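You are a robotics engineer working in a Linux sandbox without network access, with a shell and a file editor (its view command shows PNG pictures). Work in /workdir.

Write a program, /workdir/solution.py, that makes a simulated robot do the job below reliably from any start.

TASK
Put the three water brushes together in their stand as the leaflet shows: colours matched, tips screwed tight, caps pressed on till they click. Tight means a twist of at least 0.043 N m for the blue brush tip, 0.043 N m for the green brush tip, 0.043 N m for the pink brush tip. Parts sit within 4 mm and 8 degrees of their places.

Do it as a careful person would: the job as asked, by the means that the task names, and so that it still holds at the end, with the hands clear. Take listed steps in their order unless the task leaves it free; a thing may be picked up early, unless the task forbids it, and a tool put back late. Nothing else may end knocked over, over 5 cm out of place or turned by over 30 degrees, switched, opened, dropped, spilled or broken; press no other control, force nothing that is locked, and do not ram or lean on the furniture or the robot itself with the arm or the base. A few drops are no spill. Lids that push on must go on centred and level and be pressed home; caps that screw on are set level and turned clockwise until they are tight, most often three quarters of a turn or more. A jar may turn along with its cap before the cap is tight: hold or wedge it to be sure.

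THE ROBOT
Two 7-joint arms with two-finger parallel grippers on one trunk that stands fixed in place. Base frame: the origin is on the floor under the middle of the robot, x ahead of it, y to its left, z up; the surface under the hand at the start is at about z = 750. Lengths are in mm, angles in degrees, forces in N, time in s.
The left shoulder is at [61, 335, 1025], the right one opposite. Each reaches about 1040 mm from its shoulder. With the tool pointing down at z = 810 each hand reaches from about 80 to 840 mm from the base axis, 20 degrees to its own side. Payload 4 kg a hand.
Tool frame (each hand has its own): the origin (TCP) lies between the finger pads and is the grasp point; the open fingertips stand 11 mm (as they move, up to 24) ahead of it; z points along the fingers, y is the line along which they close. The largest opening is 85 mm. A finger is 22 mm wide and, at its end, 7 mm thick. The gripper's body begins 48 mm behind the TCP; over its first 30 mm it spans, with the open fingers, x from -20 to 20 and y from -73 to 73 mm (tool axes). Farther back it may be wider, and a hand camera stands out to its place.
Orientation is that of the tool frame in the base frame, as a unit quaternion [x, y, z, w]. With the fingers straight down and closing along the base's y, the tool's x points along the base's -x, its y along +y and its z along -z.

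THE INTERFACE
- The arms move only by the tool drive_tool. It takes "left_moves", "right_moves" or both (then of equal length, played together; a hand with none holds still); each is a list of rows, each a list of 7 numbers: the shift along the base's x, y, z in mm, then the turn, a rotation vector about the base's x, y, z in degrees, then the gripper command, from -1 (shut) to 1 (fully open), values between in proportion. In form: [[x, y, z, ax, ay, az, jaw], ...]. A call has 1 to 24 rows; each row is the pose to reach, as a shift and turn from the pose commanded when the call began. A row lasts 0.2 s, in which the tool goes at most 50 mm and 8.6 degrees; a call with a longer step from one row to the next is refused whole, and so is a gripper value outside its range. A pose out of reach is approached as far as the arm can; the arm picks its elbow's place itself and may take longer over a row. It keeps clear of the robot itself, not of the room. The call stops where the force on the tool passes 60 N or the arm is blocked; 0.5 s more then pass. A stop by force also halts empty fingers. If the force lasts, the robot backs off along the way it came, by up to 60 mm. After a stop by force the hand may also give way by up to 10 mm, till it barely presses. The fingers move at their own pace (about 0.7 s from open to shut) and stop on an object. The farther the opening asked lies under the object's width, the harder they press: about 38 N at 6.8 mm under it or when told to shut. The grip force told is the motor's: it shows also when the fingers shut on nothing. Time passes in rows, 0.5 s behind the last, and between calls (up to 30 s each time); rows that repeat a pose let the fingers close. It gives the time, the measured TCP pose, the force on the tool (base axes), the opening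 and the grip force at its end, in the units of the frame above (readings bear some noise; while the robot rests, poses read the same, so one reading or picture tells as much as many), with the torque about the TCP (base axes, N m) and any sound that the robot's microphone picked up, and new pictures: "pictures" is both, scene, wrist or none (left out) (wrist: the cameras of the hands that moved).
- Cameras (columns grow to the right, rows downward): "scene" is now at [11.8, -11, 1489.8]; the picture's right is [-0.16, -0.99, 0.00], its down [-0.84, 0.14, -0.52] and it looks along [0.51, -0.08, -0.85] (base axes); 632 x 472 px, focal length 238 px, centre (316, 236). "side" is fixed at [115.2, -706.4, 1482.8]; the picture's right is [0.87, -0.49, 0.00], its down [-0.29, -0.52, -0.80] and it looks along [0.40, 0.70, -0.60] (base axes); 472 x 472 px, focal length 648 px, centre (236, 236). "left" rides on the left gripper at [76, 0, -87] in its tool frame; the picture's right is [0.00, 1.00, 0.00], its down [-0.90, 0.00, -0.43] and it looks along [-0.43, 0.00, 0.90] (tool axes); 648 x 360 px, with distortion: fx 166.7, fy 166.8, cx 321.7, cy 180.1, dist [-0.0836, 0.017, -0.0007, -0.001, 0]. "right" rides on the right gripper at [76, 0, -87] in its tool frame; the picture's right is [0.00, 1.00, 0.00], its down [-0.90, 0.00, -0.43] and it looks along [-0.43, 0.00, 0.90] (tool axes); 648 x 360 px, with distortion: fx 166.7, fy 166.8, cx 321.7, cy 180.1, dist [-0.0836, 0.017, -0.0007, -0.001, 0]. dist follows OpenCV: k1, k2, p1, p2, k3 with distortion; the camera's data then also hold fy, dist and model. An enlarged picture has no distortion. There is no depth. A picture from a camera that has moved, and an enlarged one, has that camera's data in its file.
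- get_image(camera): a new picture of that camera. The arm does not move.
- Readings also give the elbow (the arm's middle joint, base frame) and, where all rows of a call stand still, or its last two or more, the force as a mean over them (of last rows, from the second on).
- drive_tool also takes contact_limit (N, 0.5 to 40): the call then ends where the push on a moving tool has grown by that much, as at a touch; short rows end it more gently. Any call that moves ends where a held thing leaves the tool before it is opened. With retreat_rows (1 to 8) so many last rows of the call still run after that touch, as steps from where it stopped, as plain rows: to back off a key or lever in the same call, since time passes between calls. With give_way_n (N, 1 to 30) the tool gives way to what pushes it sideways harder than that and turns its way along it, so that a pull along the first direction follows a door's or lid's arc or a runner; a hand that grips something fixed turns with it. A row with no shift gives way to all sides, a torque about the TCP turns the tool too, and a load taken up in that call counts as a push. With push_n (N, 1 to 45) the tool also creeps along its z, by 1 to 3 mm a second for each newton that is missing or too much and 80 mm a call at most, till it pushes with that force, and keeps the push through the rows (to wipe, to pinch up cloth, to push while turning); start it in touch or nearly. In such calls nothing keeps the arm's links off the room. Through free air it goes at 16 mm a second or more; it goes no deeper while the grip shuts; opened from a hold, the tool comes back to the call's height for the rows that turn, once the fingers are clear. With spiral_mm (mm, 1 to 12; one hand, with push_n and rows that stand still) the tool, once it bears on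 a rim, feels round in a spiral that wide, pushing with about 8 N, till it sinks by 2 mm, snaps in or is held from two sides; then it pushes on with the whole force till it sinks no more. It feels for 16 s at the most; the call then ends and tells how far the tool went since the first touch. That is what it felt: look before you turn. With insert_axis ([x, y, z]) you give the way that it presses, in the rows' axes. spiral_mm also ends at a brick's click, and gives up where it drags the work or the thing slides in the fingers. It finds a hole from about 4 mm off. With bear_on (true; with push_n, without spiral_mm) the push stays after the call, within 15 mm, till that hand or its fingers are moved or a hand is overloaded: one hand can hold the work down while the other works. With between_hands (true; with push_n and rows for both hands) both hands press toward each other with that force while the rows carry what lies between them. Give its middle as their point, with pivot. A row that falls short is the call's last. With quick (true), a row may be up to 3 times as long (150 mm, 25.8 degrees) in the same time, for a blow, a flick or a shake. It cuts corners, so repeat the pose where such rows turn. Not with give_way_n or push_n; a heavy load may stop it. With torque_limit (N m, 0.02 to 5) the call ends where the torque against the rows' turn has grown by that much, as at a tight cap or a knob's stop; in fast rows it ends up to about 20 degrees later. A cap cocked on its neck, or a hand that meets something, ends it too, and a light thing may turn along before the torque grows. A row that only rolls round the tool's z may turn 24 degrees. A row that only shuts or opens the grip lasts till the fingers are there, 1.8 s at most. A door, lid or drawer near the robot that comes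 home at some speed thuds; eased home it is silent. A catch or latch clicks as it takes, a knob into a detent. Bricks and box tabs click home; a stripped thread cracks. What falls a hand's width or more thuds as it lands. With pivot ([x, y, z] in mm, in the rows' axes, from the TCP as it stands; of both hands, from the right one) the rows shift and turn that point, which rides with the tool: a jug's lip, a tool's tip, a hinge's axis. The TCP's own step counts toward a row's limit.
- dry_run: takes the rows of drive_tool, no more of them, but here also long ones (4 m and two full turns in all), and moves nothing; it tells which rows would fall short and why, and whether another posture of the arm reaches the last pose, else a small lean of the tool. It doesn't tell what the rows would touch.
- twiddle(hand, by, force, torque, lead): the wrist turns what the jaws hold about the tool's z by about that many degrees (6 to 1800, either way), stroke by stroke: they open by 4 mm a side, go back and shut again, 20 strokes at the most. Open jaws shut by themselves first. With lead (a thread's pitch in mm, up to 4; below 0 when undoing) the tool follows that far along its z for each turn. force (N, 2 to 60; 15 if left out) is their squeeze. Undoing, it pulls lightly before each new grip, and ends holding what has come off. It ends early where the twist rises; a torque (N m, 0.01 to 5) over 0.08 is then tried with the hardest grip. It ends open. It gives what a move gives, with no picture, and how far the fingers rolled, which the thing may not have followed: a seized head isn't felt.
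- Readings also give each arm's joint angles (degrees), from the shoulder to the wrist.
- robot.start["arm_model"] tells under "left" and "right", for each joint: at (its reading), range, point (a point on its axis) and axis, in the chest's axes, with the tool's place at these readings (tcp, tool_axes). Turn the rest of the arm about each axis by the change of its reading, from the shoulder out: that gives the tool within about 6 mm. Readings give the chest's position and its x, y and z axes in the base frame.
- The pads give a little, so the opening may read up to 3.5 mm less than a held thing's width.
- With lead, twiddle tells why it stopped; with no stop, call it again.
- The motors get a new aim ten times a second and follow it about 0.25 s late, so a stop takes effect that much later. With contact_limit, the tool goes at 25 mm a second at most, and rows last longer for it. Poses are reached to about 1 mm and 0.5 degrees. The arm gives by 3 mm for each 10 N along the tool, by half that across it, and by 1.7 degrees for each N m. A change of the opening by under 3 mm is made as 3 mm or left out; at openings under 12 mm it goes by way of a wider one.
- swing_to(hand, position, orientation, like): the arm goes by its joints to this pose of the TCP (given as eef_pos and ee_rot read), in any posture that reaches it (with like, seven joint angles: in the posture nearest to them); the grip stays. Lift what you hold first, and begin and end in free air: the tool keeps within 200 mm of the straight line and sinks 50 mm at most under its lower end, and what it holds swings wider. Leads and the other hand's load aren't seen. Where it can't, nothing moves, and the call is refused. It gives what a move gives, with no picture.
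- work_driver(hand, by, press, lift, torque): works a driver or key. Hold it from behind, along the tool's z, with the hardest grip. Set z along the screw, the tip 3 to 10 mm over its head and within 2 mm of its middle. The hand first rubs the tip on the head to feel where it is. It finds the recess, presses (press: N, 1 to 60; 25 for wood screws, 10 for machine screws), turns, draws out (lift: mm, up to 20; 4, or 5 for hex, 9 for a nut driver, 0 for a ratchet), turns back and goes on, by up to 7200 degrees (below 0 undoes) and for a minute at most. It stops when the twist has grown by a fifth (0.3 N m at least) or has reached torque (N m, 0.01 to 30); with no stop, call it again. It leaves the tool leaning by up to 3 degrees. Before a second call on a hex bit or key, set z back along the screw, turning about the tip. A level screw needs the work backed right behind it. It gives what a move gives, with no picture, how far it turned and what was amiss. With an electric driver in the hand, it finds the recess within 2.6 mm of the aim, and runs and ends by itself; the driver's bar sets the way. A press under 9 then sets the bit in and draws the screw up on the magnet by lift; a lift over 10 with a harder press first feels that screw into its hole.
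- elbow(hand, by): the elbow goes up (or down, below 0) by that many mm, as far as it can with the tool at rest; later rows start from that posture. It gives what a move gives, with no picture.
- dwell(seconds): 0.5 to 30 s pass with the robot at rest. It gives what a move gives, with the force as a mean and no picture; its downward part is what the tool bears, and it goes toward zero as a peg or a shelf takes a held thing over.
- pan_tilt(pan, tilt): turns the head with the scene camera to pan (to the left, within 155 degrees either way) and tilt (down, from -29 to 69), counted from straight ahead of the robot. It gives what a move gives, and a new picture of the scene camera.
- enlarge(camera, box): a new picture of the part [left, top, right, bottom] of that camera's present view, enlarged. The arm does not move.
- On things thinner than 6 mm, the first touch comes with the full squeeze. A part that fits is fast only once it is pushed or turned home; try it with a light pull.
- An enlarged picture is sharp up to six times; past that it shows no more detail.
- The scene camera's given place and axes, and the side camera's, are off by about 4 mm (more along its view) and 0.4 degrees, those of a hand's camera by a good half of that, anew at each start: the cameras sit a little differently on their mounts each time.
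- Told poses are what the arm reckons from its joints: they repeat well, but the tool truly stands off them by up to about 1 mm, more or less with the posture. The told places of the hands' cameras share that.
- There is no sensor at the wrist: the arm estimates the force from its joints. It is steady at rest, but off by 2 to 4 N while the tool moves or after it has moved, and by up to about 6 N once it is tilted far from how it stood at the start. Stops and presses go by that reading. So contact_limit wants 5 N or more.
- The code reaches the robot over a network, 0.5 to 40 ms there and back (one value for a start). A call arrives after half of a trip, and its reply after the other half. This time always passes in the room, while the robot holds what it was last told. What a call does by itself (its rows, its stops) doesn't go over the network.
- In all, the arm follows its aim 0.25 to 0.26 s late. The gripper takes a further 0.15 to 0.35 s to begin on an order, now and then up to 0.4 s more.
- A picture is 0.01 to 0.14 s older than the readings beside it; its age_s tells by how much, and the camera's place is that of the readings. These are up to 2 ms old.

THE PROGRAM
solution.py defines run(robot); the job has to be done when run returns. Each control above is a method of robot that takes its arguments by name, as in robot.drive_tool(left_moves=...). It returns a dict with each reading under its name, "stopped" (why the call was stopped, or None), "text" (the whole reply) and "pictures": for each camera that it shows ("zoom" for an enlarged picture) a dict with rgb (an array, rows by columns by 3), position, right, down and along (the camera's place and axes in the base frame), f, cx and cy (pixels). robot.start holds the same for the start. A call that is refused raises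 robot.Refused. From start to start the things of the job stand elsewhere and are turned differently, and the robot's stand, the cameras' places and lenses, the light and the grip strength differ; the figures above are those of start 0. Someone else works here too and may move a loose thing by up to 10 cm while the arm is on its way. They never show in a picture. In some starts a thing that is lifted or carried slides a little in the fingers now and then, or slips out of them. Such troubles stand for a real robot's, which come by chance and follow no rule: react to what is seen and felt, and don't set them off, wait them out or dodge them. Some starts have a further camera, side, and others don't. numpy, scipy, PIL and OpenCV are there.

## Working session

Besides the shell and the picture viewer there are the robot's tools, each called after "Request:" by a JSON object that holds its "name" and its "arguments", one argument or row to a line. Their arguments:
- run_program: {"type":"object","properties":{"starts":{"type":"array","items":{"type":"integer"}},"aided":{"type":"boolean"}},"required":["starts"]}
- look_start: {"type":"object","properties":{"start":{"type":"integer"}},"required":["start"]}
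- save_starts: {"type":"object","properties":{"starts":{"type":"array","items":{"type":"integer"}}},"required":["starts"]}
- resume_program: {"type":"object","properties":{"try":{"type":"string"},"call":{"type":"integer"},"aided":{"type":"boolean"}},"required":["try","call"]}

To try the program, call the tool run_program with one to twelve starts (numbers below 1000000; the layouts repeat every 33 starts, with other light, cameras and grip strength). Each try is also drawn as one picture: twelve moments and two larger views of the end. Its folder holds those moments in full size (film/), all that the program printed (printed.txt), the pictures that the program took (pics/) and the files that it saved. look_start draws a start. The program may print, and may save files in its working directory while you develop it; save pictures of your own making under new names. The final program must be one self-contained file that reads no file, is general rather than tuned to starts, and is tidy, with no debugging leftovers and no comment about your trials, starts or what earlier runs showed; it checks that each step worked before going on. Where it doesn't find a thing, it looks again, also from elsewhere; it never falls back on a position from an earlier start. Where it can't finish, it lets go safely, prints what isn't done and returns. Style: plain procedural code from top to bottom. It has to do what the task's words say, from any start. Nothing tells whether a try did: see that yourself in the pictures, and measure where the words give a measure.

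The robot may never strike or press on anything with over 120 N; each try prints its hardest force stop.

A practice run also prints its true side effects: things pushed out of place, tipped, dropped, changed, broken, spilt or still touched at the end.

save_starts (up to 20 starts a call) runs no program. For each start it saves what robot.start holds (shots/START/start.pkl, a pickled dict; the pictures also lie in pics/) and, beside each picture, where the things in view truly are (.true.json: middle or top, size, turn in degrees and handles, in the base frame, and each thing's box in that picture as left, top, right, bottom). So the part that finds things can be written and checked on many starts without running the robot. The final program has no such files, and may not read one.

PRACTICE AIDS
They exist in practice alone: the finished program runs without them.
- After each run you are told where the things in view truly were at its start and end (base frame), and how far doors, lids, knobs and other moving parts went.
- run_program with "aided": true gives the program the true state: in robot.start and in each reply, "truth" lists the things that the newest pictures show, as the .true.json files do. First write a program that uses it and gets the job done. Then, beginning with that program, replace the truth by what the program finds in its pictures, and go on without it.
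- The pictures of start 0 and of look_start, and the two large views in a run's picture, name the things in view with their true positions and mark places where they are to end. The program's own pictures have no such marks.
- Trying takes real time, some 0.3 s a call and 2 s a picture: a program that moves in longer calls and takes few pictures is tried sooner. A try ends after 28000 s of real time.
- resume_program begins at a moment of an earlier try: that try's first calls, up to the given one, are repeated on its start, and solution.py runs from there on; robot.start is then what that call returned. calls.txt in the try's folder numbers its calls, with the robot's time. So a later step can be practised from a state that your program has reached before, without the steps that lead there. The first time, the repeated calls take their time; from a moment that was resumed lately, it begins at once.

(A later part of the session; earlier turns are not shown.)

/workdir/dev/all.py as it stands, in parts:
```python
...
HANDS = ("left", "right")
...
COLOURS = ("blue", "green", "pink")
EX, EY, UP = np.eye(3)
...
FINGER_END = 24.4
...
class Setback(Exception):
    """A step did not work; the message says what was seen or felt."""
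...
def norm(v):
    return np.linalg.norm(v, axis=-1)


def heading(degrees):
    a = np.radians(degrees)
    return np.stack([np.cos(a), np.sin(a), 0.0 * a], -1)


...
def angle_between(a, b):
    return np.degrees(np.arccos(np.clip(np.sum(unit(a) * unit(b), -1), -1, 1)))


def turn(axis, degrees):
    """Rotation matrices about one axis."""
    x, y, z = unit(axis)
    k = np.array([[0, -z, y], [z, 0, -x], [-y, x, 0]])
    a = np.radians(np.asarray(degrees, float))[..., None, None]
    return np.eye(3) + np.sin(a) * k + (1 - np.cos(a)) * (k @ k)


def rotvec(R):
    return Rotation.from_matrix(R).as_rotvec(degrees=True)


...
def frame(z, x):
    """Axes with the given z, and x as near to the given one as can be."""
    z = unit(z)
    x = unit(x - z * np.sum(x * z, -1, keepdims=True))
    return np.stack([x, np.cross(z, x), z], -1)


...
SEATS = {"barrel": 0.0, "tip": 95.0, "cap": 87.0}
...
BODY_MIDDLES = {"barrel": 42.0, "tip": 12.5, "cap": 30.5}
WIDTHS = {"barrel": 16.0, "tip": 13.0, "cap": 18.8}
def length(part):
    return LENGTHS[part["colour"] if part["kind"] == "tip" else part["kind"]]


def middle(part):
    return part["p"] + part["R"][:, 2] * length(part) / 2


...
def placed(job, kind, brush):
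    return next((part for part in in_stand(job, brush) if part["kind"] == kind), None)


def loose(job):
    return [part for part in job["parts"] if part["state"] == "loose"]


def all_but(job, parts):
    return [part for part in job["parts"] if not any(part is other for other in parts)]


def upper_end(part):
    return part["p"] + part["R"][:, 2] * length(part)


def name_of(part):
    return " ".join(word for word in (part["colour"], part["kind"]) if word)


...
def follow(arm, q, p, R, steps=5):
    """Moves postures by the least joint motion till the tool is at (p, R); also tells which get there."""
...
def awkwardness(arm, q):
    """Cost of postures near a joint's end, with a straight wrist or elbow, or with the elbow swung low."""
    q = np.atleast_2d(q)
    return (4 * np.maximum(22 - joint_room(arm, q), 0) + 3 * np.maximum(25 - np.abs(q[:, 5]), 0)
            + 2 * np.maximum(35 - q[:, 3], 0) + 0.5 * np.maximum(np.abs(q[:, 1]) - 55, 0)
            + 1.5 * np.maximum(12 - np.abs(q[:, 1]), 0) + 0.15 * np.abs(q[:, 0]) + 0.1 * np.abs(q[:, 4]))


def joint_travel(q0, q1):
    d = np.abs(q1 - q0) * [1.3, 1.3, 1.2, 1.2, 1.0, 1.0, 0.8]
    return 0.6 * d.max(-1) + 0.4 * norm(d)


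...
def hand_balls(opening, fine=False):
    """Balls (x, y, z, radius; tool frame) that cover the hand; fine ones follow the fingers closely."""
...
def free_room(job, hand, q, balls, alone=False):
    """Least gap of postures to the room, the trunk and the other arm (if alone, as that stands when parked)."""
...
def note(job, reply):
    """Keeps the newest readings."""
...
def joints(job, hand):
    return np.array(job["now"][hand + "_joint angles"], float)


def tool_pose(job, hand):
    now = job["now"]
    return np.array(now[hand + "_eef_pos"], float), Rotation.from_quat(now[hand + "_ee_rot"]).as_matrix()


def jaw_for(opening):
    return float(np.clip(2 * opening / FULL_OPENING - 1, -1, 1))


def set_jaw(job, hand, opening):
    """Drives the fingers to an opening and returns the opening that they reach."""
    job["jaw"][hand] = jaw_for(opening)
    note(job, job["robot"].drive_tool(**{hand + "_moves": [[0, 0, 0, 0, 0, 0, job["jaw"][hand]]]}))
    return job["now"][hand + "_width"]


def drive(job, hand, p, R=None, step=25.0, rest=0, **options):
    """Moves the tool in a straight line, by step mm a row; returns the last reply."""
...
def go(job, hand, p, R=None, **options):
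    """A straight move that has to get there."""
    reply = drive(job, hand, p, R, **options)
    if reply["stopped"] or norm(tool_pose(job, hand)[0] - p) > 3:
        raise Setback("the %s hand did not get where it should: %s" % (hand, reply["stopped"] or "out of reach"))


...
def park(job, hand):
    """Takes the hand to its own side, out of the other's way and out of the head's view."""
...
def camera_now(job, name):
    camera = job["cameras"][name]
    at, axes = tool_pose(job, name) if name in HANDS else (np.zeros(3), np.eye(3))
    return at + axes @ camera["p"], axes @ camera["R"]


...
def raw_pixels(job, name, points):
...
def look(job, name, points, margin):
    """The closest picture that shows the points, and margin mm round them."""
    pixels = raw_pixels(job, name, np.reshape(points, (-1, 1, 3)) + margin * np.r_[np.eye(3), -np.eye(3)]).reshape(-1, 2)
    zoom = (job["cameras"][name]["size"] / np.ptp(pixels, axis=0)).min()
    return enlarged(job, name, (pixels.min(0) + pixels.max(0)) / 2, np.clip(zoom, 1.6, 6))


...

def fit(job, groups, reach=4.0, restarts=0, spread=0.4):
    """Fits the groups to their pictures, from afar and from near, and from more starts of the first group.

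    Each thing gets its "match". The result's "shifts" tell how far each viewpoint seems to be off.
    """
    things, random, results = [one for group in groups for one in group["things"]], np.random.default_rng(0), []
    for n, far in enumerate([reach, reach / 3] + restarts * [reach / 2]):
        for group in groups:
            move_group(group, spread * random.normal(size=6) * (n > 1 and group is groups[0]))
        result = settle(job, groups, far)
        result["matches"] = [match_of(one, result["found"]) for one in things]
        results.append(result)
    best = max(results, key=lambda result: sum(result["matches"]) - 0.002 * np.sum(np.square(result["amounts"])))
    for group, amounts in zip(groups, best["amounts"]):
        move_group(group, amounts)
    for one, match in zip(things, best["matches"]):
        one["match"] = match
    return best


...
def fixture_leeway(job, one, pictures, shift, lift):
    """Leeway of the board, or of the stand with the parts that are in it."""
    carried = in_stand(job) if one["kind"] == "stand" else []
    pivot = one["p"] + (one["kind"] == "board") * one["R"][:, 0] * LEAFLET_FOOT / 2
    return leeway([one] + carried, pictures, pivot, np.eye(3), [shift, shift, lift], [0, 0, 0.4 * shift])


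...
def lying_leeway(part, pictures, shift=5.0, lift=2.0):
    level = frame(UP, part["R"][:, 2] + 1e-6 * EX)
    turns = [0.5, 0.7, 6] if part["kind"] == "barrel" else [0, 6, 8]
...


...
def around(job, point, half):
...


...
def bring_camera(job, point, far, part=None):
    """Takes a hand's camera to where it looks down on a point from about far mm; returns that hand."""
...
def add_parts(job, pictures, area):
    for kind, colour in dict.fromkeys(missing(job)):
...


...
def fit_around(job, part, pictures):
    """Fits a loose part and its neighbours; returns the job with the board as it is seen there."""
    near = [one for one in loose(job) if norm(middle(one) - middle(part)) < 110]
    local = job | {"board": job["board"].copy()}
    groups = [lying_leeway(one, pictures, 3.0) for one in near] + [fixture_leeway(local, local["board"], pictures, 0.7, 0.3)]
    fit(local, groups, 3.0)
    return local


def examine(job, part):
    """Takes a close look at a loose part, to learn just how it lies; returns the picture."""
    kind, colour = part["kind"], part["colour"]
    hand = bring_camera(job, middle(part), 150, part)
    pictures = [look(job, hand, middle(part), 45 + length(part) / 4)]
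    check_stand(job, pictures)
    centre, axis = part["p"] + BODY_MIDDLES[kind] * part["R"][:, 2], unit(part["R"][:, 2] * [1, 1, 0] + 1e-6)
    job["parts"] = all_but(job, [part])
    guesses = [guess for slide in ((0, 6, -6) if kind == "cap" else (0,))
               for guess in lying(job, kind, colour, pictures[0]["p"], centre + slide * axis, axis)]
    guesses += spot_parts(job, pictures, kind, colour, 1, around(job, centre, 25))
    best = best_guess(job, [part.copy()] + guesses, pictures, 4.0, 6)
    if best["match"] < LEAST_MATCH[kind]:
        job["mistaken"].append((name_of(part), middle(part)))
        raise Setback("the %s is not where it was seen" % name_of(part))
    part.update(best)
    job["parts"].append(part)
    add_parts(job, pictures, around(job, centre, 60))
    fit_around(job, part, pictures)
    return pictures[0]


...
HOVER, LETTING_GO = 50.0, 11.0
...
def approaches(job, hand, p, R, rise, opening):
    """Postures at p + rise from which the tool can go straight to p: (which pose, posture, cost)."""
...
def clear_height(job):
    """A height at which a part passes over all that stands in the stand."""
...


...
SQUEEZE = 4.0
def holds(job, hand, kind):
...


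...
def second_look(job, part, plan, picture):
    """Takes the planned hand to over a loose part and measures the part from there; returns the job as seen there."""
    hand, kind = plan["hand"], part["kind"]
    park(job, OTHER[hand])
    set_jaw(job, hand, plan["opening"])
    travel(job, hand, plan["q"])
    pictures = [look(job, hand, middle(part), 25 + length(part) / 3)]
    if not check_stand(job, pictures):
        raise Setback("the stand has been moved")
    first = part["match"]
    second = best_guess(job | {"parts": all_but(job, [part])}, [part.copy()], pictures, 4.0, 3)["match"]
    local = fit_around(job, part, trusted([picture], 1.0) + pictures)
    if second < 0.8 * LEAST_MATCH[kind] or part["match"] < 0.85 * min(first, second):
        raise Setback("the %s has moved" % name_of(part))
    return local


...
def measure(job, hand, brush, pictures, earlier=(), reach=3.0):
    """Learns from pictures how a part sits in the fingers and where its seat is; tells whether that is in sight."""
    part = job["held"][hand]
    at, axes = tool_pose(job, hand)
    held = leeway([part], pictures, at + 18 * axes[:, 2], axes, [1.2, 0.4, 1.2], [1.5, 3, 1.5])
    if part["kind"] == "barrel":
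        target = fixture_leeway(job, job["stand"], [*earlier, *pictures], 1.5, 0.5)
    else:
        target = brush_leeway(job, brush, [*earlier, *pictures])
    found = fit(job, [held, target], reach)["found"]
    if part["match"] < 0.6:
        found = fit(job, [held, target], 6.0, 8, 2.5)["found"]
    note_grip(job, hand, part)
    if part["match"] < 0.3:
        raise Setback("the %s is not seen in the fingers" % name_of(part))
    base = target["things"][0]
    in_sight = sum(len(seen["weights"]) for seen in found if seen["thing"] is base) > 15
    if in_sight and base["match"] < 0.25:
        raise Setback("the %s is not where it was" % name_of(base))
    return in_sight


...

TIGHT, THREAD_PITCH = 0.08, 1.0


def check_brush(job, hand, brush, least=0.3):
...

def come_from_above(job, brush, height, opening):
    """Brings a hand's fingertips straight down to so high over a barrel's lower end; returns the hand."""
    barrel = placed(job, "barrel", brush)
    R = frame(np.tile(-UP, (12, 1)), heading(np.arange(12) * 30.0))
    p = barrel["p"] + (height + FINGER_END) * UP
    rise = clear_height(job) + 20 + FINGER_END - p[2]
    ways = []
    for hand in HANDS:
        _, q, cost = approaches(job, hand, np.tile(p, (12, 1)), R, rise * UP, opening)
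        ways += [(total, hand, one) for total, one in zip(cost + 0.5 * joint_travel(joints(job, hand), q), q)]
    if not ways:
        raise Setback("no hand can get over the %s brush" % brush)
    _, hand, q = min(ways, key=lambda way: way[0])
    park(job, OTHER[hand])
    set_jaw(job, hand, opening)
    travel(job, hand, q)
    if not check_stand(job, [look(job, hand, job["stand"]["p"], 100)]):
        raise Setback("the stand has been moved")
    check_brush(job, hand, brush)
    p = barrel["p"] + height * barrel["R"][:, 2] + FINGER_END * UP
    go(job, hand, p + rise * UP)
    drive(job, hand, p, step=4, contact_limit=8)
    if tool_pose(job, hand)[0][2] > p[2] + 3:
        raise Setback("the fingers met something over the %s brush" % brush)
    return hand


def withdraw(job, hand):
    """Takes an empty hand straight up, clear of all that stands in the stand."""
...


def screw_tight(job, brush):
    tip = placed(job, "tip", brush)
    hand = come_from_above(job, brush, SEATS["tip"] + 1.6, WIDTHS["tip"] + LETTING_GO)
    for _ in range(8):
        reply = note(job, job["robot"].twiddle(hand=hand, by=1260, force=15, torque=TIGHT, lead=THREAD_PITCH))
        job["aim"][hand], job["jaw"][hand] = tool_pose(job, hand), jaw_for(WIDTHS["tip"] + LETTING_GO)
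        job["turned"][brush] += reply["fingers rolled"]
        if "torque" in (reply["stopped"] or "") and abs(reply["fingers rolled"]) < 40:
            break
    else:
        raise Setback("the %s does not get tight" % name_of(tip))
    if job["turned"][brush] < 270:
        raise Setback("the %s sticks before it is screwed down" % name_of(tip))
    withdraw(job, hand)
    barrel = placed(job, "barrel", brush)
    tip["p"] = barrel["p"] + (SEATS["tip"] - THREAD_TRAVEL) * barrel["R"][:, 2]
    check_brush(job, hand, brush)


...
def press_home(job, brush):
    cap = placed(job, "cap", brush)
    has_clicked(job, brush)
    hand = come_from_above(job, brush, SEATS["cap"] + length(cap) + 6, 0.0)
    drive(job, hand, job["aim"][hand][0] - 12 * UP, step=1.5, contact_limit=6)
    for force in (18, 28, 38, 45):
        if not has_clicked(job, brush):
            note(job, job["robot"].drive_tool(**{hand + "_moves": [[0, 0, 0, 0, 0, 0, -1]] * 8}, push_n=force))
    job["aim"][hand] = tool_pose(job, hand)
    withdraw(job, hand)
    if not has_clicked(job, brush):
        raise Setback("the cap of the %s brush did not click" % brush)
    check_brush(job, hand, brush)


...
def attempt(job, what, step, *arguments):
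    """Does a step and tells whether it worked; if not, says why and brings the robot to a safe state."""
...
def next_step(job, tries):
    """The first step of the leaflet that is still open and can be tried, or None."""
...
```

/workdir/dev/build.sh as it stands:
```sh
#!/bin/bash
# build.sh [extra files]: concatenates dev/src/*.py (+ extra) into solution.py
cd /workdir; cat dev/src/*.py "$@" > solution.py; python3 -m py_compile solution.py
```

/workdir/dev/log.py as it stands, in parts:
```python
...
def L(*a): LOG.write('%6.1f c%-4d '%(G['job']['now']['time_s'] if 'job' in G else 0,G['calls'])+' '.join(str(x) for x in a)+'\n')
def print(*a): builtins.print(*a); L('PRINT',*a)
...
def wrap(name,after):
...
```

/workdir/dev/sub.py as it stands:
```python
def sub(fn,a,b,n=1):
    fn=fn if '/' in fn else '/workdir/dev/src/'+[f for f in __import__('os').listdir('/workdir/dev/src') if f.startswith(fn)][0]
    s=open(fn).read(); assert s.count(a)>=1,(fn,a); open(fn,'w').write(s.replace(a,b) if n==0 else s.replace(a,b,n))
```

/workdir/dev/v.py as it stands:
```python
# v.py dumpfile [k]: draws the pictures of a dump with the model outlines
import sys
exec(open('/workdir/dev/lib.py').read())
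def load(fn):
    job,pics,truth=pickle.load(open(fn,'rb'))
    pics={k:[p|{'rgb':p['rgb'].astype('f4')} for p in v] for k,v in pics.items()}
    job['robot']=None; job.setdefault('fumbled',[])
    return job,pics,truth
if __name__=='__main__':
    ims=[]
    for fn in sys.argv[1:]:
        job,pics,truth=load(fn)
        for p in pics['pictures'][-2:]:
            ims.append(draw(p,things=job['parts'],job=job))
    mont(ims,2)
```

```bash
cd /workdir; cp -r dev/src /tmp/src_026; cat > /tmp/e.py <<'EOF'
exec(open('/workdir/dev/sub.py').read())
sub('40','''    pixels = raw_pixels(job, name, np.reshape(points, (-1, 1, 3)) + margin * np.r_[np.eye(3), -np.eye(3)]).reshape(-1, 2)
''','''    axes = camera_now(job, name)[1].T
    pixels = raw_pixels(job, name, np.reshape(points, (-1, 1, 3)) + margin * np.r_[axes, -axes]).reshape(-1, 2)
''')
sub('40','''def fit(job, groups, reach''','''def points_in_sight(one, found):
    return sum(len(seen["weights"]) for seen in found if seen["thing"] is one)


def fit(job, groups, reach''')
sub('80','''sum(len(seen["weights"]) for seen in found if seen["thing"] is base) > 15''','''points_in_sight(base, found) > 15''')
sub('60','''    """Fits a loose part and its neighbours; returns the job with the board as it is seen there."""
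    near = [one for one in loose(job) if norm(middle(one) - middle(part)) < 110]
    local = job | {"board": job["board"].copy()}
    groups = [lying_leeway(one, pictures, 3.0) for one in near] + [fixture_leeway(local, local["board"], pictures, 0.7, 0.3)]
    fit(local, groups, 3.0)
    return local
''','''    """Fits a loose part and its neighbours, finding anew those that have moved; returns the job as it is seen there."""
    near, board = [one for one in loose(job) if norm(middle(one) - middle(part)) < 110], job["board"].copy()
    groups = [lying_leeway(one, pictures, 3.0) for one in near] + [fixture_leeway(job, board, pictures, 0.7, 0.3)]
    found = fit(job | {"board": board}, groups, 3.0)["found"]
    moved = [one for one in near if one is not part and one["match"] < 0.15 and points_in_sight(one, found) > 40]
    if moved:
        job["parts"] = all_but(job, moved)
        add_parts(job, pictures[-1:], around(job, middle(part), 70))
    return job | {"board": board}
''')
sub('60','''    hand = bring_camera(job, middle(part), 150, part)
    pictures = [look(job, hand, middle(part), 45 + length(part) / 4)]
''','''    hand = bring_camera(job, middle(part), 150, part)
    pictures = [look(job, hand, [part["p"], upper_end(part)], 40)]
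''')
sub('60','''1, around(job, centre, 25))''','''1, around(job, centre, BODY_MIDDLES[kind] + 10))''')
sub('80','''    pictures = [look(job, hand, middle(part), 25 + length(part) / 3)]
''','''    pictures = [look(job, hand, [part["p"], upper_end(part)], 22)]
''')
sub('80','''TIGHT, THREAD_PITCH = 0.08, 1.0
''','''TIGHT, THREAD_PITCH = 0.08, 1.0
FAR_LEAN, HALF_STROKE = 30.0, 35.0
''')
sub('80','''def come_from_above(job, brush, height, opening):
    """Brings a hand's fingertips straight down to so high over a barrel's lower end; returns the hand."""
    barrel = placed(job, "barrel", brush)
    R = frame(np.tile(-UP, (12, 1)), heading(np.arange(12) * 30.0))
    p = barrel["p"] + (height + FINGER_END) * UP
    rise = clear_height(job) + 20 + FINGER_END - p[2]
    ways = []
    for hand in HANDS:
        _, q, cost = approaches(job, hand, np.tile(p, (12, 1)), R, rise * UP, opening)
        ways += [(total, hand, one) for total, one in zip(cost + 0.5 * joint_travel(joints(job, hand), q), q)]
    if not ways:
''','''def ways_down(job, p, rise, opening, lean):
    """Ways (cost, hand, posture) to come straight down to p; a hand that leans must be able to turn round the vertical there."""
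    R, ways = frame(np.tile(-UP, (24, 1)), heading(np.arange(24) * 15.0)) @ turn(EY, lean), []
    balls = hand_balls(opening)
    for hand in HANDS:
        arm = job["arm"][hand]
        which, q, cost = approaches(job, hand, np.tile(p, (24, 1)), R, rise * UP, opening)
        for angle in (HALF_STROKE, -HALF_STROKE) if lean and len(q) else ():
            turned, reached = follow(arm, q, p, turn(UP, angle) @ R[which], 8)
            reached &= free_room(job, hand, turned, balls[balls[:, 2] < -60], alone=True) > 4
            cost = np.where(reached, np.maximum(cost, awkwardness(arm, turned)), np.inf)
        cost = cost + 0.5 * joint_travel(joints(job, hand), q)
        ways += [(total, hand, one) for total, one in zip(cost, q) if np.isfinite(total)]
    return ways


def come_from_above(job, brush, height, opening):
    """Brings a hand's fingertips straight down to so high over a barrel's lower end; returns the hand.

    The hand leans only where the brush stands too far off for an upright one.
    """
    barrel = placed(job, "barrel", brush)
    p = barrel["p"] + (height + FINGER_END) * UP
    rise = clear_height(job) + 20 + FINGER_END - p[2]
    ways = ways_down(job, p, rise, opening, 0.0) or ways_down(job, p, rise, opening, FAR_LEAN)
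    if not ways:
''')
sub('80','''def screw_tight(job, brush):
    tip = placed(job, "tip", brush)
    hand = come_from_above(job, brush, SEATS["tip"] + 1.6, WIDTHS["tip"] + LETTING_GO)
    for _ in range(8):
        reply = note(job, job["robot"].twiddle(hand=hand, by=1260, force=15, torque=TIGHT, lead=THREAD_PITCH))
        job["aim"][hand], job["jaw"][hand] = tool_pose(job, hand), jaw_for(WIDTHS["tip"] + LETTING_GO)
        job["turned"][brush] += reply["fingers rolled"]
        if "torque" in (reply["stopped"] or "") and abs(reply["fingers rolled"]) < 40:
            break
    else:
        raise Setback("the %s does not get tight" % name_of(tip))
''','''def turn_by_wrist(job, hand):
    """Screws a tip on for a while with an upright hand; returns the angle and whether the twist ended it."""
    reply = note(job, job["robot"].twiddle(hand=hand, by=1260, force=15, torque=TIGHT, lead=THREAD_PITCH))
    job["aim"][hand], job["jaw"][hand] = tool_pose(job, hand), jaw_for(WIDTHS["tip"] + LETTING_GO)
    return reply["fingers rolled"], "torque" in (reply["stopped"] or "")


def turn_by_arm(job, hand):
    """Screws a tip on by one stroke of a leaning hand; returns the angle and whether the twist ended it."""
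    p, R = job["aim"][hand]
    go(job, hand, p, turn(UP, HALF_STROKE) @ R)
    set_jaw(job, hand, WIDTHS["tip"] - SQUEEZE)
    if not holds(job, hand, "tip"):
        raise Setback("the fingers missed the tip")
    reply = drive(job, hand, p, turn(UP, -HALF_STROKE) @ R, torque_limit=TIGHT)
    angle = HALF_STROKE - rotvec(tool_pose(job, hand)[1] @ R.T)[2]
    set_jaw(job, hand, WIDTHS["tip"] + LETTING_GO)
    go(job, hand, p, R)
    return angle, "torque" in (reply["stopped"] or "")


def screw_tight(job, brush):
    tip = placed(job, "tip", brush)
    hand = come_from_above(job, brush, SEATS["tip"] + 1.6, WIDTHS["tip"] + LETTING_GO)
    leans, stops = angle_between(tool_pose(job, hand)[1][:, 2], -UP) > FAR_LEAN / 2, 0
    for _ in range(30 if leans else 8):
        angle, stopped = turn_by_arm(job, hand) if leans else turn_by_wrist(job, hand)
        job["turned"][brush] += angle
        stops = stops + 1 if stopped else 0
        if stops > 1 and abs(angle) < 40:
            break
    else:
        raise Setback("the %s does not get tight" % name_of(tip))
''')
sub('80','''[[0, 0, 0, 0, 0, 0, -1]] * 8}, push_n=force))''','''[[0, 0, 0, 0, 0, 0, -1]] * 8}, push_n=force,
                                              insert_axis=[0, 0, -1]))''')
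EOF
python3 /tmp/e.py; cat > dev/exp12.py <<'EOF'


def _run(robot):
    job,_,_=pickle.load(open(DUMP,'rb'))
    job['robot']=robot; job['faults']=(Setback,ValueError,robot.Refused); G['job']=job
    note(job,robot.start)
    _note=note
    def n2(job,r):
        if VERBOSE:
            h=VERBOSE; L('   ',r[h+'_eef_pos'],r[h+'_force'],r[h+'_torque'],r[h+'_width'],r[h+'_grip_force'],r['stopped'] and r['stopped'][:130])
        return _note(job,r)
    globals()['note']=n2
    tries=collections.Counter()
    while (step := next_step(job, tries)) is not None:
        attempt(job, "The %s of the %s brush" % step, do_step, *step, tries[step] > 0)
        tries[step] += 4
    for hand in HANDS: park(job,hand)
wrap('turn_by_arm',lambda r,job,h: L('stroke',r))
DUMP='/workdir/runs/026_start11/0337_fail.pkl'; VERBOSE='right'
EOF
dev/build.sh dev/log.py dev/exp12.py
cat > dev/t30.py <<'EOF'
exec(open('/workdir/dev/v.py').read().split("if __name__")[0])
job,pics,truth=load('runs/026_start11/0337_fail.pkl')
for b in COLOURS:
  for h,o in ((96.6,24),(154,0)):
    p=placed(job,'barrel',b)['p']+(h+FINGER_END)*UP; rise=max(clear_height(job),931*(o==0))+20+FINGER_END-p[2]
    for lean in (0,30):
        t=time.time(); w=ways_down(job,p,rise,o,lean); print(b,h,lean,len(w),min(w,key=lambda x:x[0]) if w else None,round(time.time()-t,2))
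EOF
python3 dev/t30.py
```

```text
blue 96.6 0 479 (np.float64(28.90879690909168), 'left', array([ 20.62,  51.45,  -0.26,  40.07,   0.21,  88.48, -95.79])) 0.1
blue 96.6 30 231 (np.float64(24.0280738686845), 'left', array([ 44.59,  45.26,  22.14,  62.27,  14.49,  67.  , -79.54])) 0.21
blue 154 0 479 (np.float64(29.05917635394117), 'left', array([ 20.62,  51.42,  -0.26,  39.02,   0.21,  89.56, -95.79])) 0.06
blue 154 30 210 (np.float64(25.113057952456362), 'left', array([ 45.96,  39.86,  24.32,  72.17,  12.33,  55.06, -64.72])) 0.19
green 96.6 0 0 None 0.0
green 96.6 30 171 (np.float64(29.845850418230302), 'left', array([ 32.5 ,  43.23,  -0.48,  64.16,  27.42,  54.66, -60.31])) 0.17
green 154 0 0 None 0.0
green 154 30 155 (np.float64(28.901008197507593), 'left', array([ 32.5 ,  42.97,  -0.48,  63.53,  27.13,  55.45, -59.81])) 0.15
pink 96.6 0 0 None 0.0
pink 96.6 30 120 (np.float64(43.45412488168635), 'left', array([ 18.95,  48.47, -22.19,  57.14,  31.58,  50.08, -29.7 ])) 0.13
pink 154 0 0 None 0.0
pink 154 30 86 (np.float64(42.381223529852356), 'left', array([ 19.01,  48.23, -22.21,  56.47,  31.21,  50.9 , -29.25])) 0.13
```

```bash
cd /workdir; sed -i "s/VERBOSE='right'/VERBOSE='left'/" dev/exp12.py; dev/build.sh dev/log.py dev/exp12.py; grep -n "c337 " runs/026_start11/log.txt | head -3; sed -n 335,338p runs/026_start11/calls.txt
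```

```text
113: 591.5 c337  set on green
114: 591.5 c337  do_step SETBACK no hand can get over the green brush
115: 591.5 c337  PRINT The tip of the green brush: no hand can get over the green brush.
335 588.5 s enlarge
336 589.9 s drive_tool
337 591.5 s drive_tool
338 593.0 s dwell
```

Request:
{"name": "resume_program", "arguments": {
  "try": "026_start11",
  "call": 337,
  "aided": true
}}

```text
start 11: the program ran to its end; ended at 795 s after 149 calls; force stops 0; side effects: none; picture: runs/027_start11/film.png
truly, at the start (base frame, mm): water brush stand middle [704.0, 50.0, 780.0], turned -50.0 degrees; blue brush barrel middle [601.0, -42.0, 770.0], turned 135.0 degrees; green brush barrel middle [636.0, -7.0, 770.0], turned 135.0 degrees; pink brush barrel middle [565.0, -77.0, 770.0], turned 135.0 degrees; blue brush tip middle [745.0, 105.0, 769.0], turned -36.0 degrees; water brush cap middle [828.0, -41.0, 771.0], turned -27.0 degrees; green brush tip middle [373.0, 36.0, 755.0], turned -114.0 degrees; water brush cap middle [713.0, -59.0, 771.0], turned 178.0 degrees; pink brush tip middle [434.0, 17.0, 768.0], turned 131.0 degrees; water brush cap middle [517.0, 35.0, 771.0], turned -149.0 degrees; water brush drawing board middle [718.0, 81.0, 762.0], turned -45.0 degrees
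truly, at the end (base frame, mm): water brush stand middle [703.0, 50.0, 780.0], turned -50.0 degrees; blue brush barrel middle [661.0, 100.0, 818.0], turned 40.0 degrees; green brush barrel middle [703.0, 50.0, 818.0], turned 43.0 degrees; pink brush barrel middle [745.0, 0.0, 818.0], turned 41.0 degrees; blue brush tip middle [661.0, 100.0, 879.0], turned -109.0 degrees; water brush cap middle [828.0, -41.0, 771.0], turned -27.0 degrees; green brush tip middle [703.0, 50.0, 884.0], turned 110.0 degrees; water brush cap middle [661.0, 100.0, 884.0], turned 153.0 degrees; pink brush tip middle [745.0, 0.0, 886.0], turned -137.0 degrees; water brush cap middle [517.0, 35.0, 771.0], turned -149.0 degrees
The tip of the green brush: the green tip sticks before it is screwed down.
The tip of the pink brush: the pink tip sticks before it is screwed down.
The tip of the green brush: the green tip sticks before it is screwed down.
The tip of the pink brush: the pink tip sticks before it is screwed down.
robot time 795, cpu 7, calls 149
```

```bash
cd /workdir; cut -c1-230 runs/027_start11/log.txt | grep -v "   drive_tool" | sed -n 1,60p
```

```text
 591.5 c1        [687.1, 37.0, 939.7] [3.3, 5.2, -1.7] [-0.37, 0.41, -0.46] 24.1 0.0 None
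 592.4 c2        [692.8, 41.2, 952.0] [3.7, 2.9, 1.2] [-0.19, 0.46, -0.05] 24.1 0.1 None
 594.3 c3        [697.7, 45.6, 961.9] [3.1, 2.0, -0.1] [-0.18, 0.41, -0.12] 24.1 0.0 None
 596.5 c4        [703.6, 51.0, 969.3] [0.5, 2.0, 0.6] [-0.07, 0.15, -0.24] 24.1 0.0 None
 597.8 c8     check green ['0.78', '0.68'] err[-0.1  0.8  0.4] tilt 0/0
 597.8 c9        [703.4, 50.8, 969.3] [0.8, 2.4, 0.1] [-0.13, 0.11, -0.19] 24.1 0.0 None
 599.0 c10       [702.8, 51.5, 889.9] [3.5, 0.8, 1.7] [-0.1, 0.49, 0.02] 24.1 0.0 None
 604.3 c11       [702.9, 50.6, 890.0] [0.8, 4.6, -1.4] [-0.45, 0.29, -0.34] 24.1 0.0 None
 606.1 c12       [702.9, 50.7, 889.8] [1.0, 4.7, -1.4] [-0.45, 0.27, -0.34] 12.9 19.6 None
 607.9 c13       [703.0, 50.6, 889.8] [1.7, 2.4, -1.2] [-0.18, 0.27, -0.12] 12.9 20.4 stopped in row 3 (left hand): the torque grew by the amount asked; the commanded pose is now the measured one
 608.9 c14       [703.0, 50.5, 889.8] [1.7, 2.5, -1.1] [-0.19, 0.25, -0.12] 24.1 0.2 None
 610.0 c15       [703.1, 50.7, 890.5] [1.8, 2.0, -1.6] [-0.26, 0.38, -0.2] 24.1 0.0 None
 611.7 c15   stroke (np.float64(5.393457105892168), True)
 611.7 c16       [703.0, 51.0, 889.5] [3.0, 1.8, -0.8] [-0.06, 0.4, 0.06] 24.1 0.1 None
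 613.4 c17       [702.9, 50.9, 889.5] [2.5, 2.0, -0.2] [-0.14, 0.42, 0.04] 13.2 20.3 None
 615.3 c18       [702.7, 51.0, 889.3] [2.5, 1.7, 2.7] [0.0, 0.37, -0.17] 13.2 20.6 None
 619.0 c19       [702.4, 51.2, 890.0] [2.0, 1.7, 0.8] [0.01, 0.35, -0.18] 24.1 0.1 None
 620.8 c20       [702.9, 50.2, 890.0] [1.3, 3.0, -0.4] [-0.16, 0.14, -0.27] 24.1 0.1 None
 622.6 c20   stroke (np.float64(70.17339117065934), False)
 622.6 c21       [702.4, 50.3, 889.7] [1.2, 3.0, 1.6] [-0.3, 0.12, -0.24] 24.1 0.1 None
 624.5 c22       [702.4, 50.3, 889.8] [1.1, 3.1, 1.6] [-0.29, 0.11, -0.25] 12.9 16.8 None
 625.6 c23       [702.4, 50.6, 889.7] [2.2, 2.4, 0.5] [-0.23, 0.45, -0.16] 12.9 17.1 stopped in row 2 (left hand): the torque grew by the amount asked; the commanded pose is now the measured one
 626.5 c24       [702.6, 50.6, 889.6] [2.7, 2.2, -0.3] [-0.17, 0.4, -0.12] 24.1 0.0 None
 627.6 c25       [703.2, 50.6, 890.4] [1.7, 1.2, -1.2] [-0.01, 0.12, -0.12] 23.5 0.2 None
 629.4 c25   stroke (np.float64(3.032898399502617), True)
 629.4 c26       [702.7, 50.8, 889.6] [2.9, 1.9, 0.8] [-0.24, 0.52, -0.03] 23.5 0.0 None
 631.1 c27       [702.6, 50.7, 889.5] [2.7, 1.8, 0.8] [-0.2, 0.4, -0.09] 12.3 16.9 None
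 632.5 c28       [702.9, 50.7, 889.5] [1.9, 2.0, 1.3] [-0.36, 0.47, -0.11] 12.3 17.3 stopped in row 2 (left hand): the torque grew by the amount asked; the commanded pose is now the measured one
 633.3 c29       [703.1, 50.8, 889.5] [1.8, 2.2, 1.0] [-0.39, 0.47, -0.12] 24.1 0.1 None
 634.5 c30       [702.3, 51.2, 890.7] [1.8, 1.9, -1.2] [0.06, 0.17, -0.29] 24.1 0.1 None
 636.3 c30   stroke (np.float64(1.896816287681915), True)
 636.3 c30   do_step SETBACK the green tip sticks before it is screwed down
 636.3 c30   PRINT The tip of the green brush: the green tip sticks before it is screwed down.
 636.3 c31       [702.3, 51.3, 890.3] [1.7, 1.9, -1.2] [0.07, 0.16, -0.31] 24.1 0.0 None
 637.9 c32       [702.6, 51.4, 950.7] [2.4, 1.4, -1.6] [0.0, 0.26, -0.21] 24.1 0.0 None
 639.8 c33       [702.6, 51.2, 950.2] [2.4, 1.4, -1.6] [-0.01, 0.27, -0.21] 24.1 0.1 None
 640.7 c34       [746.0, -0.1, 969.7] [1.5, 1.9, -1.4] [-0.22, 0.11, -0.13] 24.1 0.2 None
 643.5 c38    check pink ['0.75', '0.75'] err[0.3 0.6 1.1] tilt 0/0
 643.5 c39       [745.1, 0.9, 970.0] [1.8, 2.2, -0.6] [-0.23, 0.14, -0.09] 24.1 0.0 None
 644.6 c40       [744.9, 1.2, 889.4] [3.3, 2.3, 1.0] [-0.12, 0.47, -0.16] 24.1 0.0 None
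 649.1 c41       [744.8, 0.2, 890.1] [3.7, 1.6, -0.2] [0.05, 0.52, -0.23] 24.1 0.1 None
 651.0 c42       [744.9, 0.3, 890.2] [3.7, 1.7, -0.2] [0.04, 0.51, -0.24] 12.9 21.4 None
 652.4 c43       [745.2, 0.5, 890.5] [2.2, 1.9, 0.9] [-0.23, 0.37, -0.15] 12.9 20.8 stopped in row 2 (left hand): the torque grew by the amount asked; the commanded pose is now the measured one
 653.2 c44       [745.2, 0.3, 890.2] [1.9, 1.9, 1.2] [-0.28, 0.33, -0.12] 24.1 0.1 None
 654.4 c45       [744.8, -0.4, 889.2] [2.4, 1.9, 0.6] [-0.01, 0.3, -0.24] 24.1 0.0 None
 656.8 c45   stroke (np.float64(1.8589467715953703), True)
 656.8 c46       [744.0, 0.6, 889.4] [1.6, 2.7, 0.7] [-0.22, 0.29, -0.26] 24.1 0.0 None
 658.6 c47       [744.4, 0.3, 889.0] [1.2, 2.6, 0.7] [-0.11, 0.23, -0.31] 12.9 20.3 None
 660.4 c48       [744.3, 0.2, 889.0] [2.8, 1.2, 0.9] [-0.03, 0.46, -0.25] 12.9 20.0 stopped in row 3 (left hand): the torque grew by the amount asked; the commanded pose is now the measured one
 661.4 c49       [744.3, -0.1, 889.6] [3.0, 1.2, -0.4] [0.07, 0.45, -0.25] 24.1 0.0 None
 663.2 c50       [745.5, 0.4, 891.1] [3.5, 1.9, 0.1] [-0.07, 0.46, -0.22] 24.1 0.1 None
 665.0 c50   stroke (np.float64(4.159421223484756), True)
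 665.0 c50   do_step SETBACK the pink tip sticks before it is screwed down
 665.0 c50   PRINT The tip of the pink brush: the pink tip sticks before it is screwed down.
 665.0 c51       [745.5, 0.5, 891.0] [3.6, 2.1, 0.2] [-0.08, 0.47, -0.28] 24.1 0.0 None
 666.5 c52       [745.6, 0.2, 951.0] [2.2, 3.6, -2.4] [-0.46, 0.16, -0.26] 24.1 0.3 None
 668.5 c53       [745.7, 0.1, 950.9] [2.4, 3.5, -2.3] [-0.43, 0.17, -0.24] 24.1 0.0 None
 669.4 c54       [703.2, 50.2, 970.3] [3.4, 2.2, 0.7] [-0.21, 0.51, -0.35] 24.1 0.1 None
 670.8 c58    check green ['0.78', '0.76'] err[0.1 0.8 0.5] tilt 0/0
 670.8 c59       [703.4, 50.2, 969.0] [3.3, 2.0, 0.3] [-0.12, 0.57, -0.28] 24.1 0.1 None
```

```bash
cd /workdir; cat > dev/exp13.py <<'EOF'


def _run(robot):
    job,_,_=pickle.load(open('/workdir/runs/026_start11/0337_fail.pkl','rb'))
    job['robot']=robot; job['faults']=(Setback,ValueError,robot.Refused); G['job']=job
    note(job,robot.start)
    np.set_printoptions(precision=2)
    for brush,n,hard in (('green',21,99),('pink',22,19)):
        hand=come_from_above(job,brush,SEATS["tip"] + 1.6, WIDTHS["tip"] + LETTING_GO)
        p,R=job['aim'][hand]
        T=lambda: np.array(job['now'][hand+'_torque'])
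        for i in range(n):
            go(job, hand, p, turn(UP, HALF_STROKE) @ R)
            set_jaw(job, hand, WIDTHS["tip"] - SQUEEZE if i<hard else 0)
            r=drive(job, hand, p, turn(UP, -HALF_STROKE) @ R)
            t0=T(); f0=np.array(r[hand+'_force']); g=r[hand+'_grip_force']; a=HALF_STROKE - rotvec(tool_pose(job, hand)[1] @ R.T)[2]
            note(job,job['robot'].dwell(seconds=0.5)); t1=T(); f1=np.array(job['now'][hand+'_force'])
            set_jaw(job, hand, WIDTHS["tip"] + LETTING_GO); t2=T()
            note(job,job['robot'].dwell(seconds=0.5)); t3=T(); f3=np.array(job['now'][hand+'_force'])
            job['robot'].enlarge(camera='scene',box=[200,100,450,300]) if i%3==2 or i>14 else 0
            tr=[(t['centre'],t.get('turn',t.get('turned'))) for t in G['newest'] if 'stand' in t['name'] or (brush in t['name'])]
            L(brush,i,'a %.1f'%a,'g',g,'tz',t0[2],t1[2],t2[2],t3[2],'dT',t1-t3,'dF',f1-f3,job['heard'],tr if i>13 else '')
        withdraw(job,hand)
    for hand in HANDS: park(job,hand)
EOF
dev/build.sh dev/log.py dev/exp13.py
```

```text
(no output)
```

Request:
{"name": "resume_program", "arguments": {
  "try": "026_start11",
  "call": 337,
  "aided": true
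}}

```text
start 11: the program ran to its end; ended at 1078 s after 303 calls; force stops 0; side effects: none; picture: runs/028_start11/film.png
truly, at the start (base frame, mm): water brush stand middle [704.0, 50.0, 780.0], turned -50.0 degrees; blue brush barrel middle [601.0, -42.0, 770.0], turned 135.0 degrees; green brush barrel middle [636.0, -7.0, 770.0], turned 135.0 degrees; pink brush barrel middle [565.0, -77.0, 770.0], turned 135.0 degrees; blue brush tip middle [745.0, 105.0, 769.0], turned -36.0 degrees; water brush cap middle [828.0, -41.0, 771.0], turned -27.0 degrees; green brush tip middle [373.0, 36.0, 755.0], turned -114.0 degrees; water brush cap middle [713.0, -59.0, 771.0], turned 178.0 degrees; pink brush tip middle [434.0, 17.0, 768.0], turned 131.0 degrees; water brush cap middle [517.0, 35.0, 771.0], turned -149.0 degrees; water brush drawing board middle [718.0, 81.0, 762.0], turned -45.0 degrees
truly, at the end (base frame, mm): water brush stand middle [695.0, 54.0, 780.0], turned -53.0 degrees; blue brush barrel middle [655.0, 105.0, 818.0], turned 37.0 degrees; green brush barrel middle [695.0, 53.0, 818.0], turned 37.0 degrees; pink brush barrel middle [734.0, 2.0, 818.0], turned 37.0 degrees; blue brush tip middle [655.0, 105.0, 879.0], turned -112.0 degrees; water brush cap middle [828.0, -41.0, 771.0], turned -27.0 degrees; green brush tip middle [695.0, 53.0, 881.0], turned -126.0 degrees; water brush cap middle [709.0, -62.0, 771.0], turned -174.0 degrees; pink brush tip middle [734.0, 2.0, 883.0], turned -78.0 degrees; water brush cap middle [517.0, 35.0, 771.0], turned -149.0 degrees
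robot time 1078, cpu 2, calls 303
```

```bash
cd /workdir; cut -c1-260 runs/028_start11/log.txt
```

```text
 597.8 c8     check green ['0.78', '0.68'] err[-0.07  0.78  0.38] tilt 0/0
 614.7 c16   green 0 a 69.9 g 20.3 tz -0.13 -0.13 -0.14 -0.15 dT [0.05 0.06 0.02] dF [-0.9  0.8  3.2]  
 626.4 c22   green 1 a 69.9 g 17.2 tz -0.39 -0.27 -0.06 -0.05 dT [-0.29 -0.33 -0.22] dF [0.  3.  1.3]  
 638.1 c29   green 2 a 70.3 g 20.1 tz -0.32 -0.32 -0.35 -0.35 dT [-0.26  0.03  0.03] dF [-0.3  1.4 -0.1]  
 650.3 c35   green 3 a 69.9 g 16.8 tz -0.18 -0.18 -0.06 -0.07 dT [-0.01 -0.08 -0.11] dF [2.9 1.  1.6]  
 661.6 c41   green 4 a 69.9 g 21.3 tz -0.24 -0.24 -0.22 -0.22 dT [ 0.06  0.01 -0.02] dF [0.1 1.1 0.4]  
 672.0 c48   green 5 a 69.9 g 16.9 tz -0.41 -0.41 -0.33 -0.32 dT [-0.17  0.07 -0.09] dF [0.2 0.  0.3]  
 682.5 c54   green 6 a 70.1 g 20.2 tz -0.23 -0.25 -0.17 -0.17 dT [ 0.14  0.14 -0.08] dF [0.7 0.7 0.1]  
 692.9 c60   green 7 a 69.9 g 20.9 tz -0.15 -0.14 -0.15 -0.15 dT [-0.04  0.    0.01] dF [ 0.  -0.5  0. ]  
 703.3 c67   green 8 a 70.1 g 20.4 tz -0.2 -0.15 -0.15 -0.16 dT [ 0.05 -0.03  0.01] dF [0.1 0.2 0. ]  
 713.9 c73   green 9 a 70.1 g 20.2 tz -0.08 -0.07 -0.07 -0.08 dT [-0.04 -0.01  0.01] dF [ 0.  -0.3  0. ]  
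 724.2 c79   green 10 a 70.0 g 21.3 tz -0.27 -0.24 -0.28 -0.28 dT [ 0.11 -0.21  0.04] dF [-0.2 -0.3 -0.4]  
 734.8 c86   green 11 a 69.9 g 21.2 tz -0.05 -0.06 -0.07 -0.06 dT [-0.01  0.    0.  ] dF [ 0.1 -0.1  0.1]  
 745.5 c92   green 12 a 69.9 g 16.8 tz -0.21 -0.22 -0.22 -0.22 dT [ 0.03 -0.15  0.  ] dF [-0.2  1.   0.4]  
 755.9 c98   green 13 a 69.9 g 19.2 tz -0.35 -0.32 -0.32 -0.32 dT [-0.01  0.02  0.  ] dF [-0.2 -0.1 -0.1]  
 766.1 c105  green 14 a 70.1 g 17.3 tz -0.18 -0.18 -0.12 -0.12 dT [ 0.05 -0.13 -0.06] dF [-0.5 -0.7  0.2]  [([703.0, 50.0, 780.0], None), ([703.0, 50.0, 818.0], None), ([703.0, 50.0, 881.0], None)]
 776.7 c112  green 15 a 70.1 g 17.2 tz -0.1 -0.13 -0.17 -0.15 dT [-0.04 -0.03  0.02] dF [ 0.5 -0.7  0.3]  [([703.0, 50.0, 780.0], None), ([703.0, 50.0, 818.0], None), ([703.0, 50.0, 881.0], None)]
 786.9 c119  green 16 a 70.0 g 18.6 tz -0.22 -0.21 -0.13 -0.14 dT [-0.21  0.12 -0.07] dF [ 1.8 -0.6  1.1]  [([702.0, 50.0, 780.0], None), ([703.0, 50.0, 818.0], None), ([703.0, 50.0, 881.0], None)]
 797.2 c126  green 17 a 70.1 g 17.6 tz -0.23 -0.24 -0.22 -0.23 dT [-0.16  0.1  -0.01] dF [ 0.9 -1.2  0.4]  [([702.0, 50.0, 780.0], None), ([702.0, 50.0, 818.0], None), ([702.0, 50.0, 881.0], None)]
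 808.0 c133  green 18 a 70.2 g 17.8 tz -0.15 -0.19 -0.36 -0.36 dT [ 0.11 -0.03  0.17] dF [ 0.5 -2.7  0.1]  [([702.0, 50.0, 780.0], None), ([702.0, 50.0, 818.0], None), ([702.0, 50.0, 881.0], None)]
 818.2 c140  green 19 a 69.9 g 17.7 tz -0.33 -0.41 -0.27 -0.27 dT [-0.26  0.01 -0.14] dF [ 2.  -1.4  0. ]  [([702.0, 50.0, 780.0], None), ([702.0, 50.0, 818.0], None), ([702.0, 50.0, 881.0], None)]
 828.7 c147  green 20 a 69.7 g 18.0 tz -0.29 -0.36 -0.51 -0.5 dT [-0.04  0.07  0.14] dF [ 0.6 -2.4  0.4]  [([701.0, 49.0, 780.0], None), ([701.0, 49.0, 818.0], None), ([701.0, 49.0, 881.0], None)]
 832.6 c154   check pink ['0.75', '0.75'] err[0.07 0.95 1.16] tilt 0/0
 847.2 c162  pink 0 a 70.0 g 20.6 tz -0.03 -0.06 -0.06 -0.05 dT [ 0.    0.01 -0.01] dF [-0.1  0.2  0.5]  
 857.6 c168  pink 1 a 70.1 g 17.1 tz -0.17 -0.19 -0.19 -0.18 dT [-0.01  0.02 -0.01] dF [0.1 0.  0.1]  
 868.1 c175  pink 2 a 70.1 g 20.0 tz -0.11 -0.1 -0.11 -0.13 dT [0.01 0.01 0.03] dF [-0.2 -0.2  0.1]  
 878.7 c181  pink 3 a 70.0 g 16.9 tz -0.14 -0.16 -0.15 -0.14 dT [-0.01  0.02 -0.02] dF [-0.2 -0.1  0.1]  
 889.0 c187  pink 4 a 70.1 g 21.4 tz -0.09 -0.11 -0.1 -0.11 dT [-0.01 -0.01  0.  ] dF [ 0.  -0.1  0. ]  
 899.3 c194  pink 5 a 69.9 g 16.8 tz -0.17 -0.25 -0.24 -0.24 dT [-0.03  0.   -0.01] dF [-0.1  0.   0. ]  
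 909.7 c200  pink 6 a 70.1 g 22.0 tz 0.07 0.06 0.07 0.06 dT [0.   0.01 0.  ] dF [0.  0.1 0. ]  
 920.6 c206  pink 7 a 69.9 g 16.2 tz -0.15 -0.22 -0.2 -0.21 dT [-0.02  0.01 -0.01] dF [-0.1  0.   0. ]  
 930.9 c213  pink 8 a 69.9 g 21.3 tz 0.1 0.08 0.08 0.08 dT [-0.01  0.01  0.  ] dF [-0.1  0.1 -0.1]  
 941.5 c219  pink 9 a 70.0 g 16.7 tz -0.26 -0.26 -0.25 -0.25 dT [-0.02  0.02 -0.01] dF [-0.2 -0.2 -0.1]  
 952.2 c225  pink 10 a 70.3 g 19.8 tz -0.18 -0.19 -0.19 -0.2 dT [ 0.04 -0.04  0.01] dF [-0.3  0.3  0. ]  
 962.4 c232  pink 11 a 70.2 g 20.4 tz -0.3 -0.31 -0.28 -0.3 dT [ 0.07  0.09 -0.01] dF [-0.4 -0.4  0.3]  
 973.0 c238  pink 12 a 70.2 g 16.5 tz -0.11 -0.11 -0.12 -0.1 dT [ 0.   -0.01 -0.01] dF [ 0.1  0.  -0.1]  
 983.5 c244  pink 13 a 69.9 g 21.2 tz -0.09 -0.14 -0.14 -0.13 dT [ 0.    0.02 -0.01] dF [-0.1 -0.1  0. ]  
 994.0 c251  pink 14 a 70.2 g 17.4 tz -0.06 -0.17 -0.17 -0.16 dT [ 0.02  0.   -0.01] dF [0.  0.1 0. ]  [([701.0, 49.0, 780.0], None), ([742.0, -1.0, 818.0], None), ([742.0, -1.0, 883.0], None)]
1004.5 c258  pink 15 a 70.1 g 19.1 tz -0.08 -0.08 -0.18 -0.18 dT [0.16 0.   0.1 ] dF [ 0.5 -2.6  1.1]  [([700.0, 49.0, 780.0], None), ([741.0, -1.0, 818.0], None), ([741.0, -1.0, 883.0], None)]
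1014.8 c265  pink 16 a 69.8 g 20.6 tz -0.09 -0.06 -0.15 -0.13 dT [0.11 0.21 0.07] dF [-0.8 -3.2  1.2]  [([699.0, 49.0, 780.0], None), ([740.0, -2.0, 818.0], None), ([740.0, -2.0, 883.0], None)]
1026.7 c272  pink 17 a 70.3 g 18.3 tz -0.22 -0.25 -0.22 -0.21 dT [ 0.06 -0.15 -0.04] dF [-2.2 -1.   0.9]  [([698.0, 49.0, 780.0], None), ([739.0, -2.0, 818.0], None), ([739.0, -2.0, 883.0], None)]
1038.1 c279  pink 18 a 70.0 g 20.4 tz 0.08 0.07 -0.15 -0.16 dT [-0.24  0.11  0.23] dF [-1.9 -0.9  0.8]  [([699.0, 50.0, 780.0], None), ([739.0, -2.0, 818.0], None), ([739.0, -2.0, 883.0], None)]
1048.7 c286  pink 19 a 70.0 g 38.9 tz -0.17 -0.2 0.04 0.05 dT [-0.45  0.34 -0.25] dF [0.9 0.6 3.8]  [([695.0, 53.0, 780.0], None), ([734.0, 1.0, 818.0], None), ([734.0, 1.0, 883.0], None)]
1059.1 c293  pink 20 a 70.2 g 31.6 tz 0.09 0.08 -0.08 -0.1 dT [-0.03  0.13  0.18] dF [ 2.4 -1.7  3.1]  [([695.0, 53.0, 780.0], None), ([734.0, 2.0, 818.0], None), ([734.0, 2.0, 883.0], None)]
1069.6 c300  pink 21 a 70.3 g 32.0 tz -0.12 -0.13 -0.05 -0.02 dT [ 0.03  0.3  -0.11] dF [ 3.7 -3.   1.1]  [([695.0, 54.0, 780.0], None), ([734.0, 2.0, 818.0], None), ([734.0, 2.0, 883.0], None)]
```

```bash
cd /workdir; python3 - <<'EOF'
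s=open('dev/exp13.py').read()
s=s.replace("(('green',21,99),('pink',22,19))","(('green',18,99),('pink',18,99))")
s=s.replace("T=lambda: np.array(job['now'][hand+'_torque'])","T=lambda: np.array(job['now'][hand+'_torque'])@tool_pose(job,hand)[1]")
s=s.replace("            job['robot'].enlarge(camera='scene',box=[200,100,450,300]) if i%3==2 or i>14 else 0\n","")
s=s.replace("'tz',t0[2],t1[2],t2[2],t3[2],","'tz',np.array([t0[2],t1[2],t2[2],t3[2]])*100,").replace("job['heard'],tr if i>13 else '')","job['heard'])")
open('dev/exp13.py','w').write(s)
EOF
dev/build.sh dev/log.py dev/exp13.py
```

```text
(no output)
```

Request:
{"name": "resume_program", "arguments": {
  "try": "026_start11",
  "call": 337,
  "aided": true
}}

```text
start 11: the program ran to its end; ended at 999 s after 238 calls; force stops 0; side effects: none; picture: runs/029_start11/film.png
truly, at the start (base frame, mm): water brush stand middle [704.0, 50.0, 780.0], turned -50.0 degrees; blue brush barrel middle [601.0, -42.0, 770.0], turned 135.0 degrees; green brush barrel middle [636.0, -7.0, 770.0], turned 135.0 degrees; pink brush barrel middle [565.0, -77.0, 770.0], turned 135.0 degrees; blue brush tip middle [745.0, 105.0, 769.0], turned -36.0 degrees; water brush cap middle [828.0, -41.0, 771.0], turned -27.0 degrees; green brush tip middle [373.0, 36.0, 755.0], turned -114.0 degrees; water brush cap middle [713.0, -59.0, 771.0], turned 178.0 degrees; pink brush tip middle [434.0, 17.0, 768.0], turned 131.0 degrees; water brush cap middle [517.0, 35.0, 771.0], turned -149.0 degrees; water brush drawing board middle [718.0, 81.0, 762.0], turned -45.0 degrees
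truly, at the end (base frame, mm): water brush stand middle [699.0, 50.0, 780.0], turned -51.0 degrees; blue brush barrel middle [659.0, 101.0, 818.0], turned 37.0 degrees; green brush barrel middle [699.0, 50.0, 818.0], turned 38.0 degrees; pink brush barrel middle [740.0, -1.0, 818.0], turned 39.0 degrees; blue brush tip middle [659.0, 101.0, 879.0], turned -112.0 degrees; water brush cap middle [828.0, -41.0, 771.0], turned -27.0 degrees; green brush tip middle [699.0, 50.0, 881.0], turned -126.0 degrees; water brush cap middle [711.0, -61.0, 771.0], turned -177.0 degrees; pink brush tip middle [740.0, -1.0, 883.0], turned -81.0 degrees; water brush cap middle [517.0, 35.0, 771.0], turned -149.0 degrees
robot time 999, cpu 2, calls 238
```

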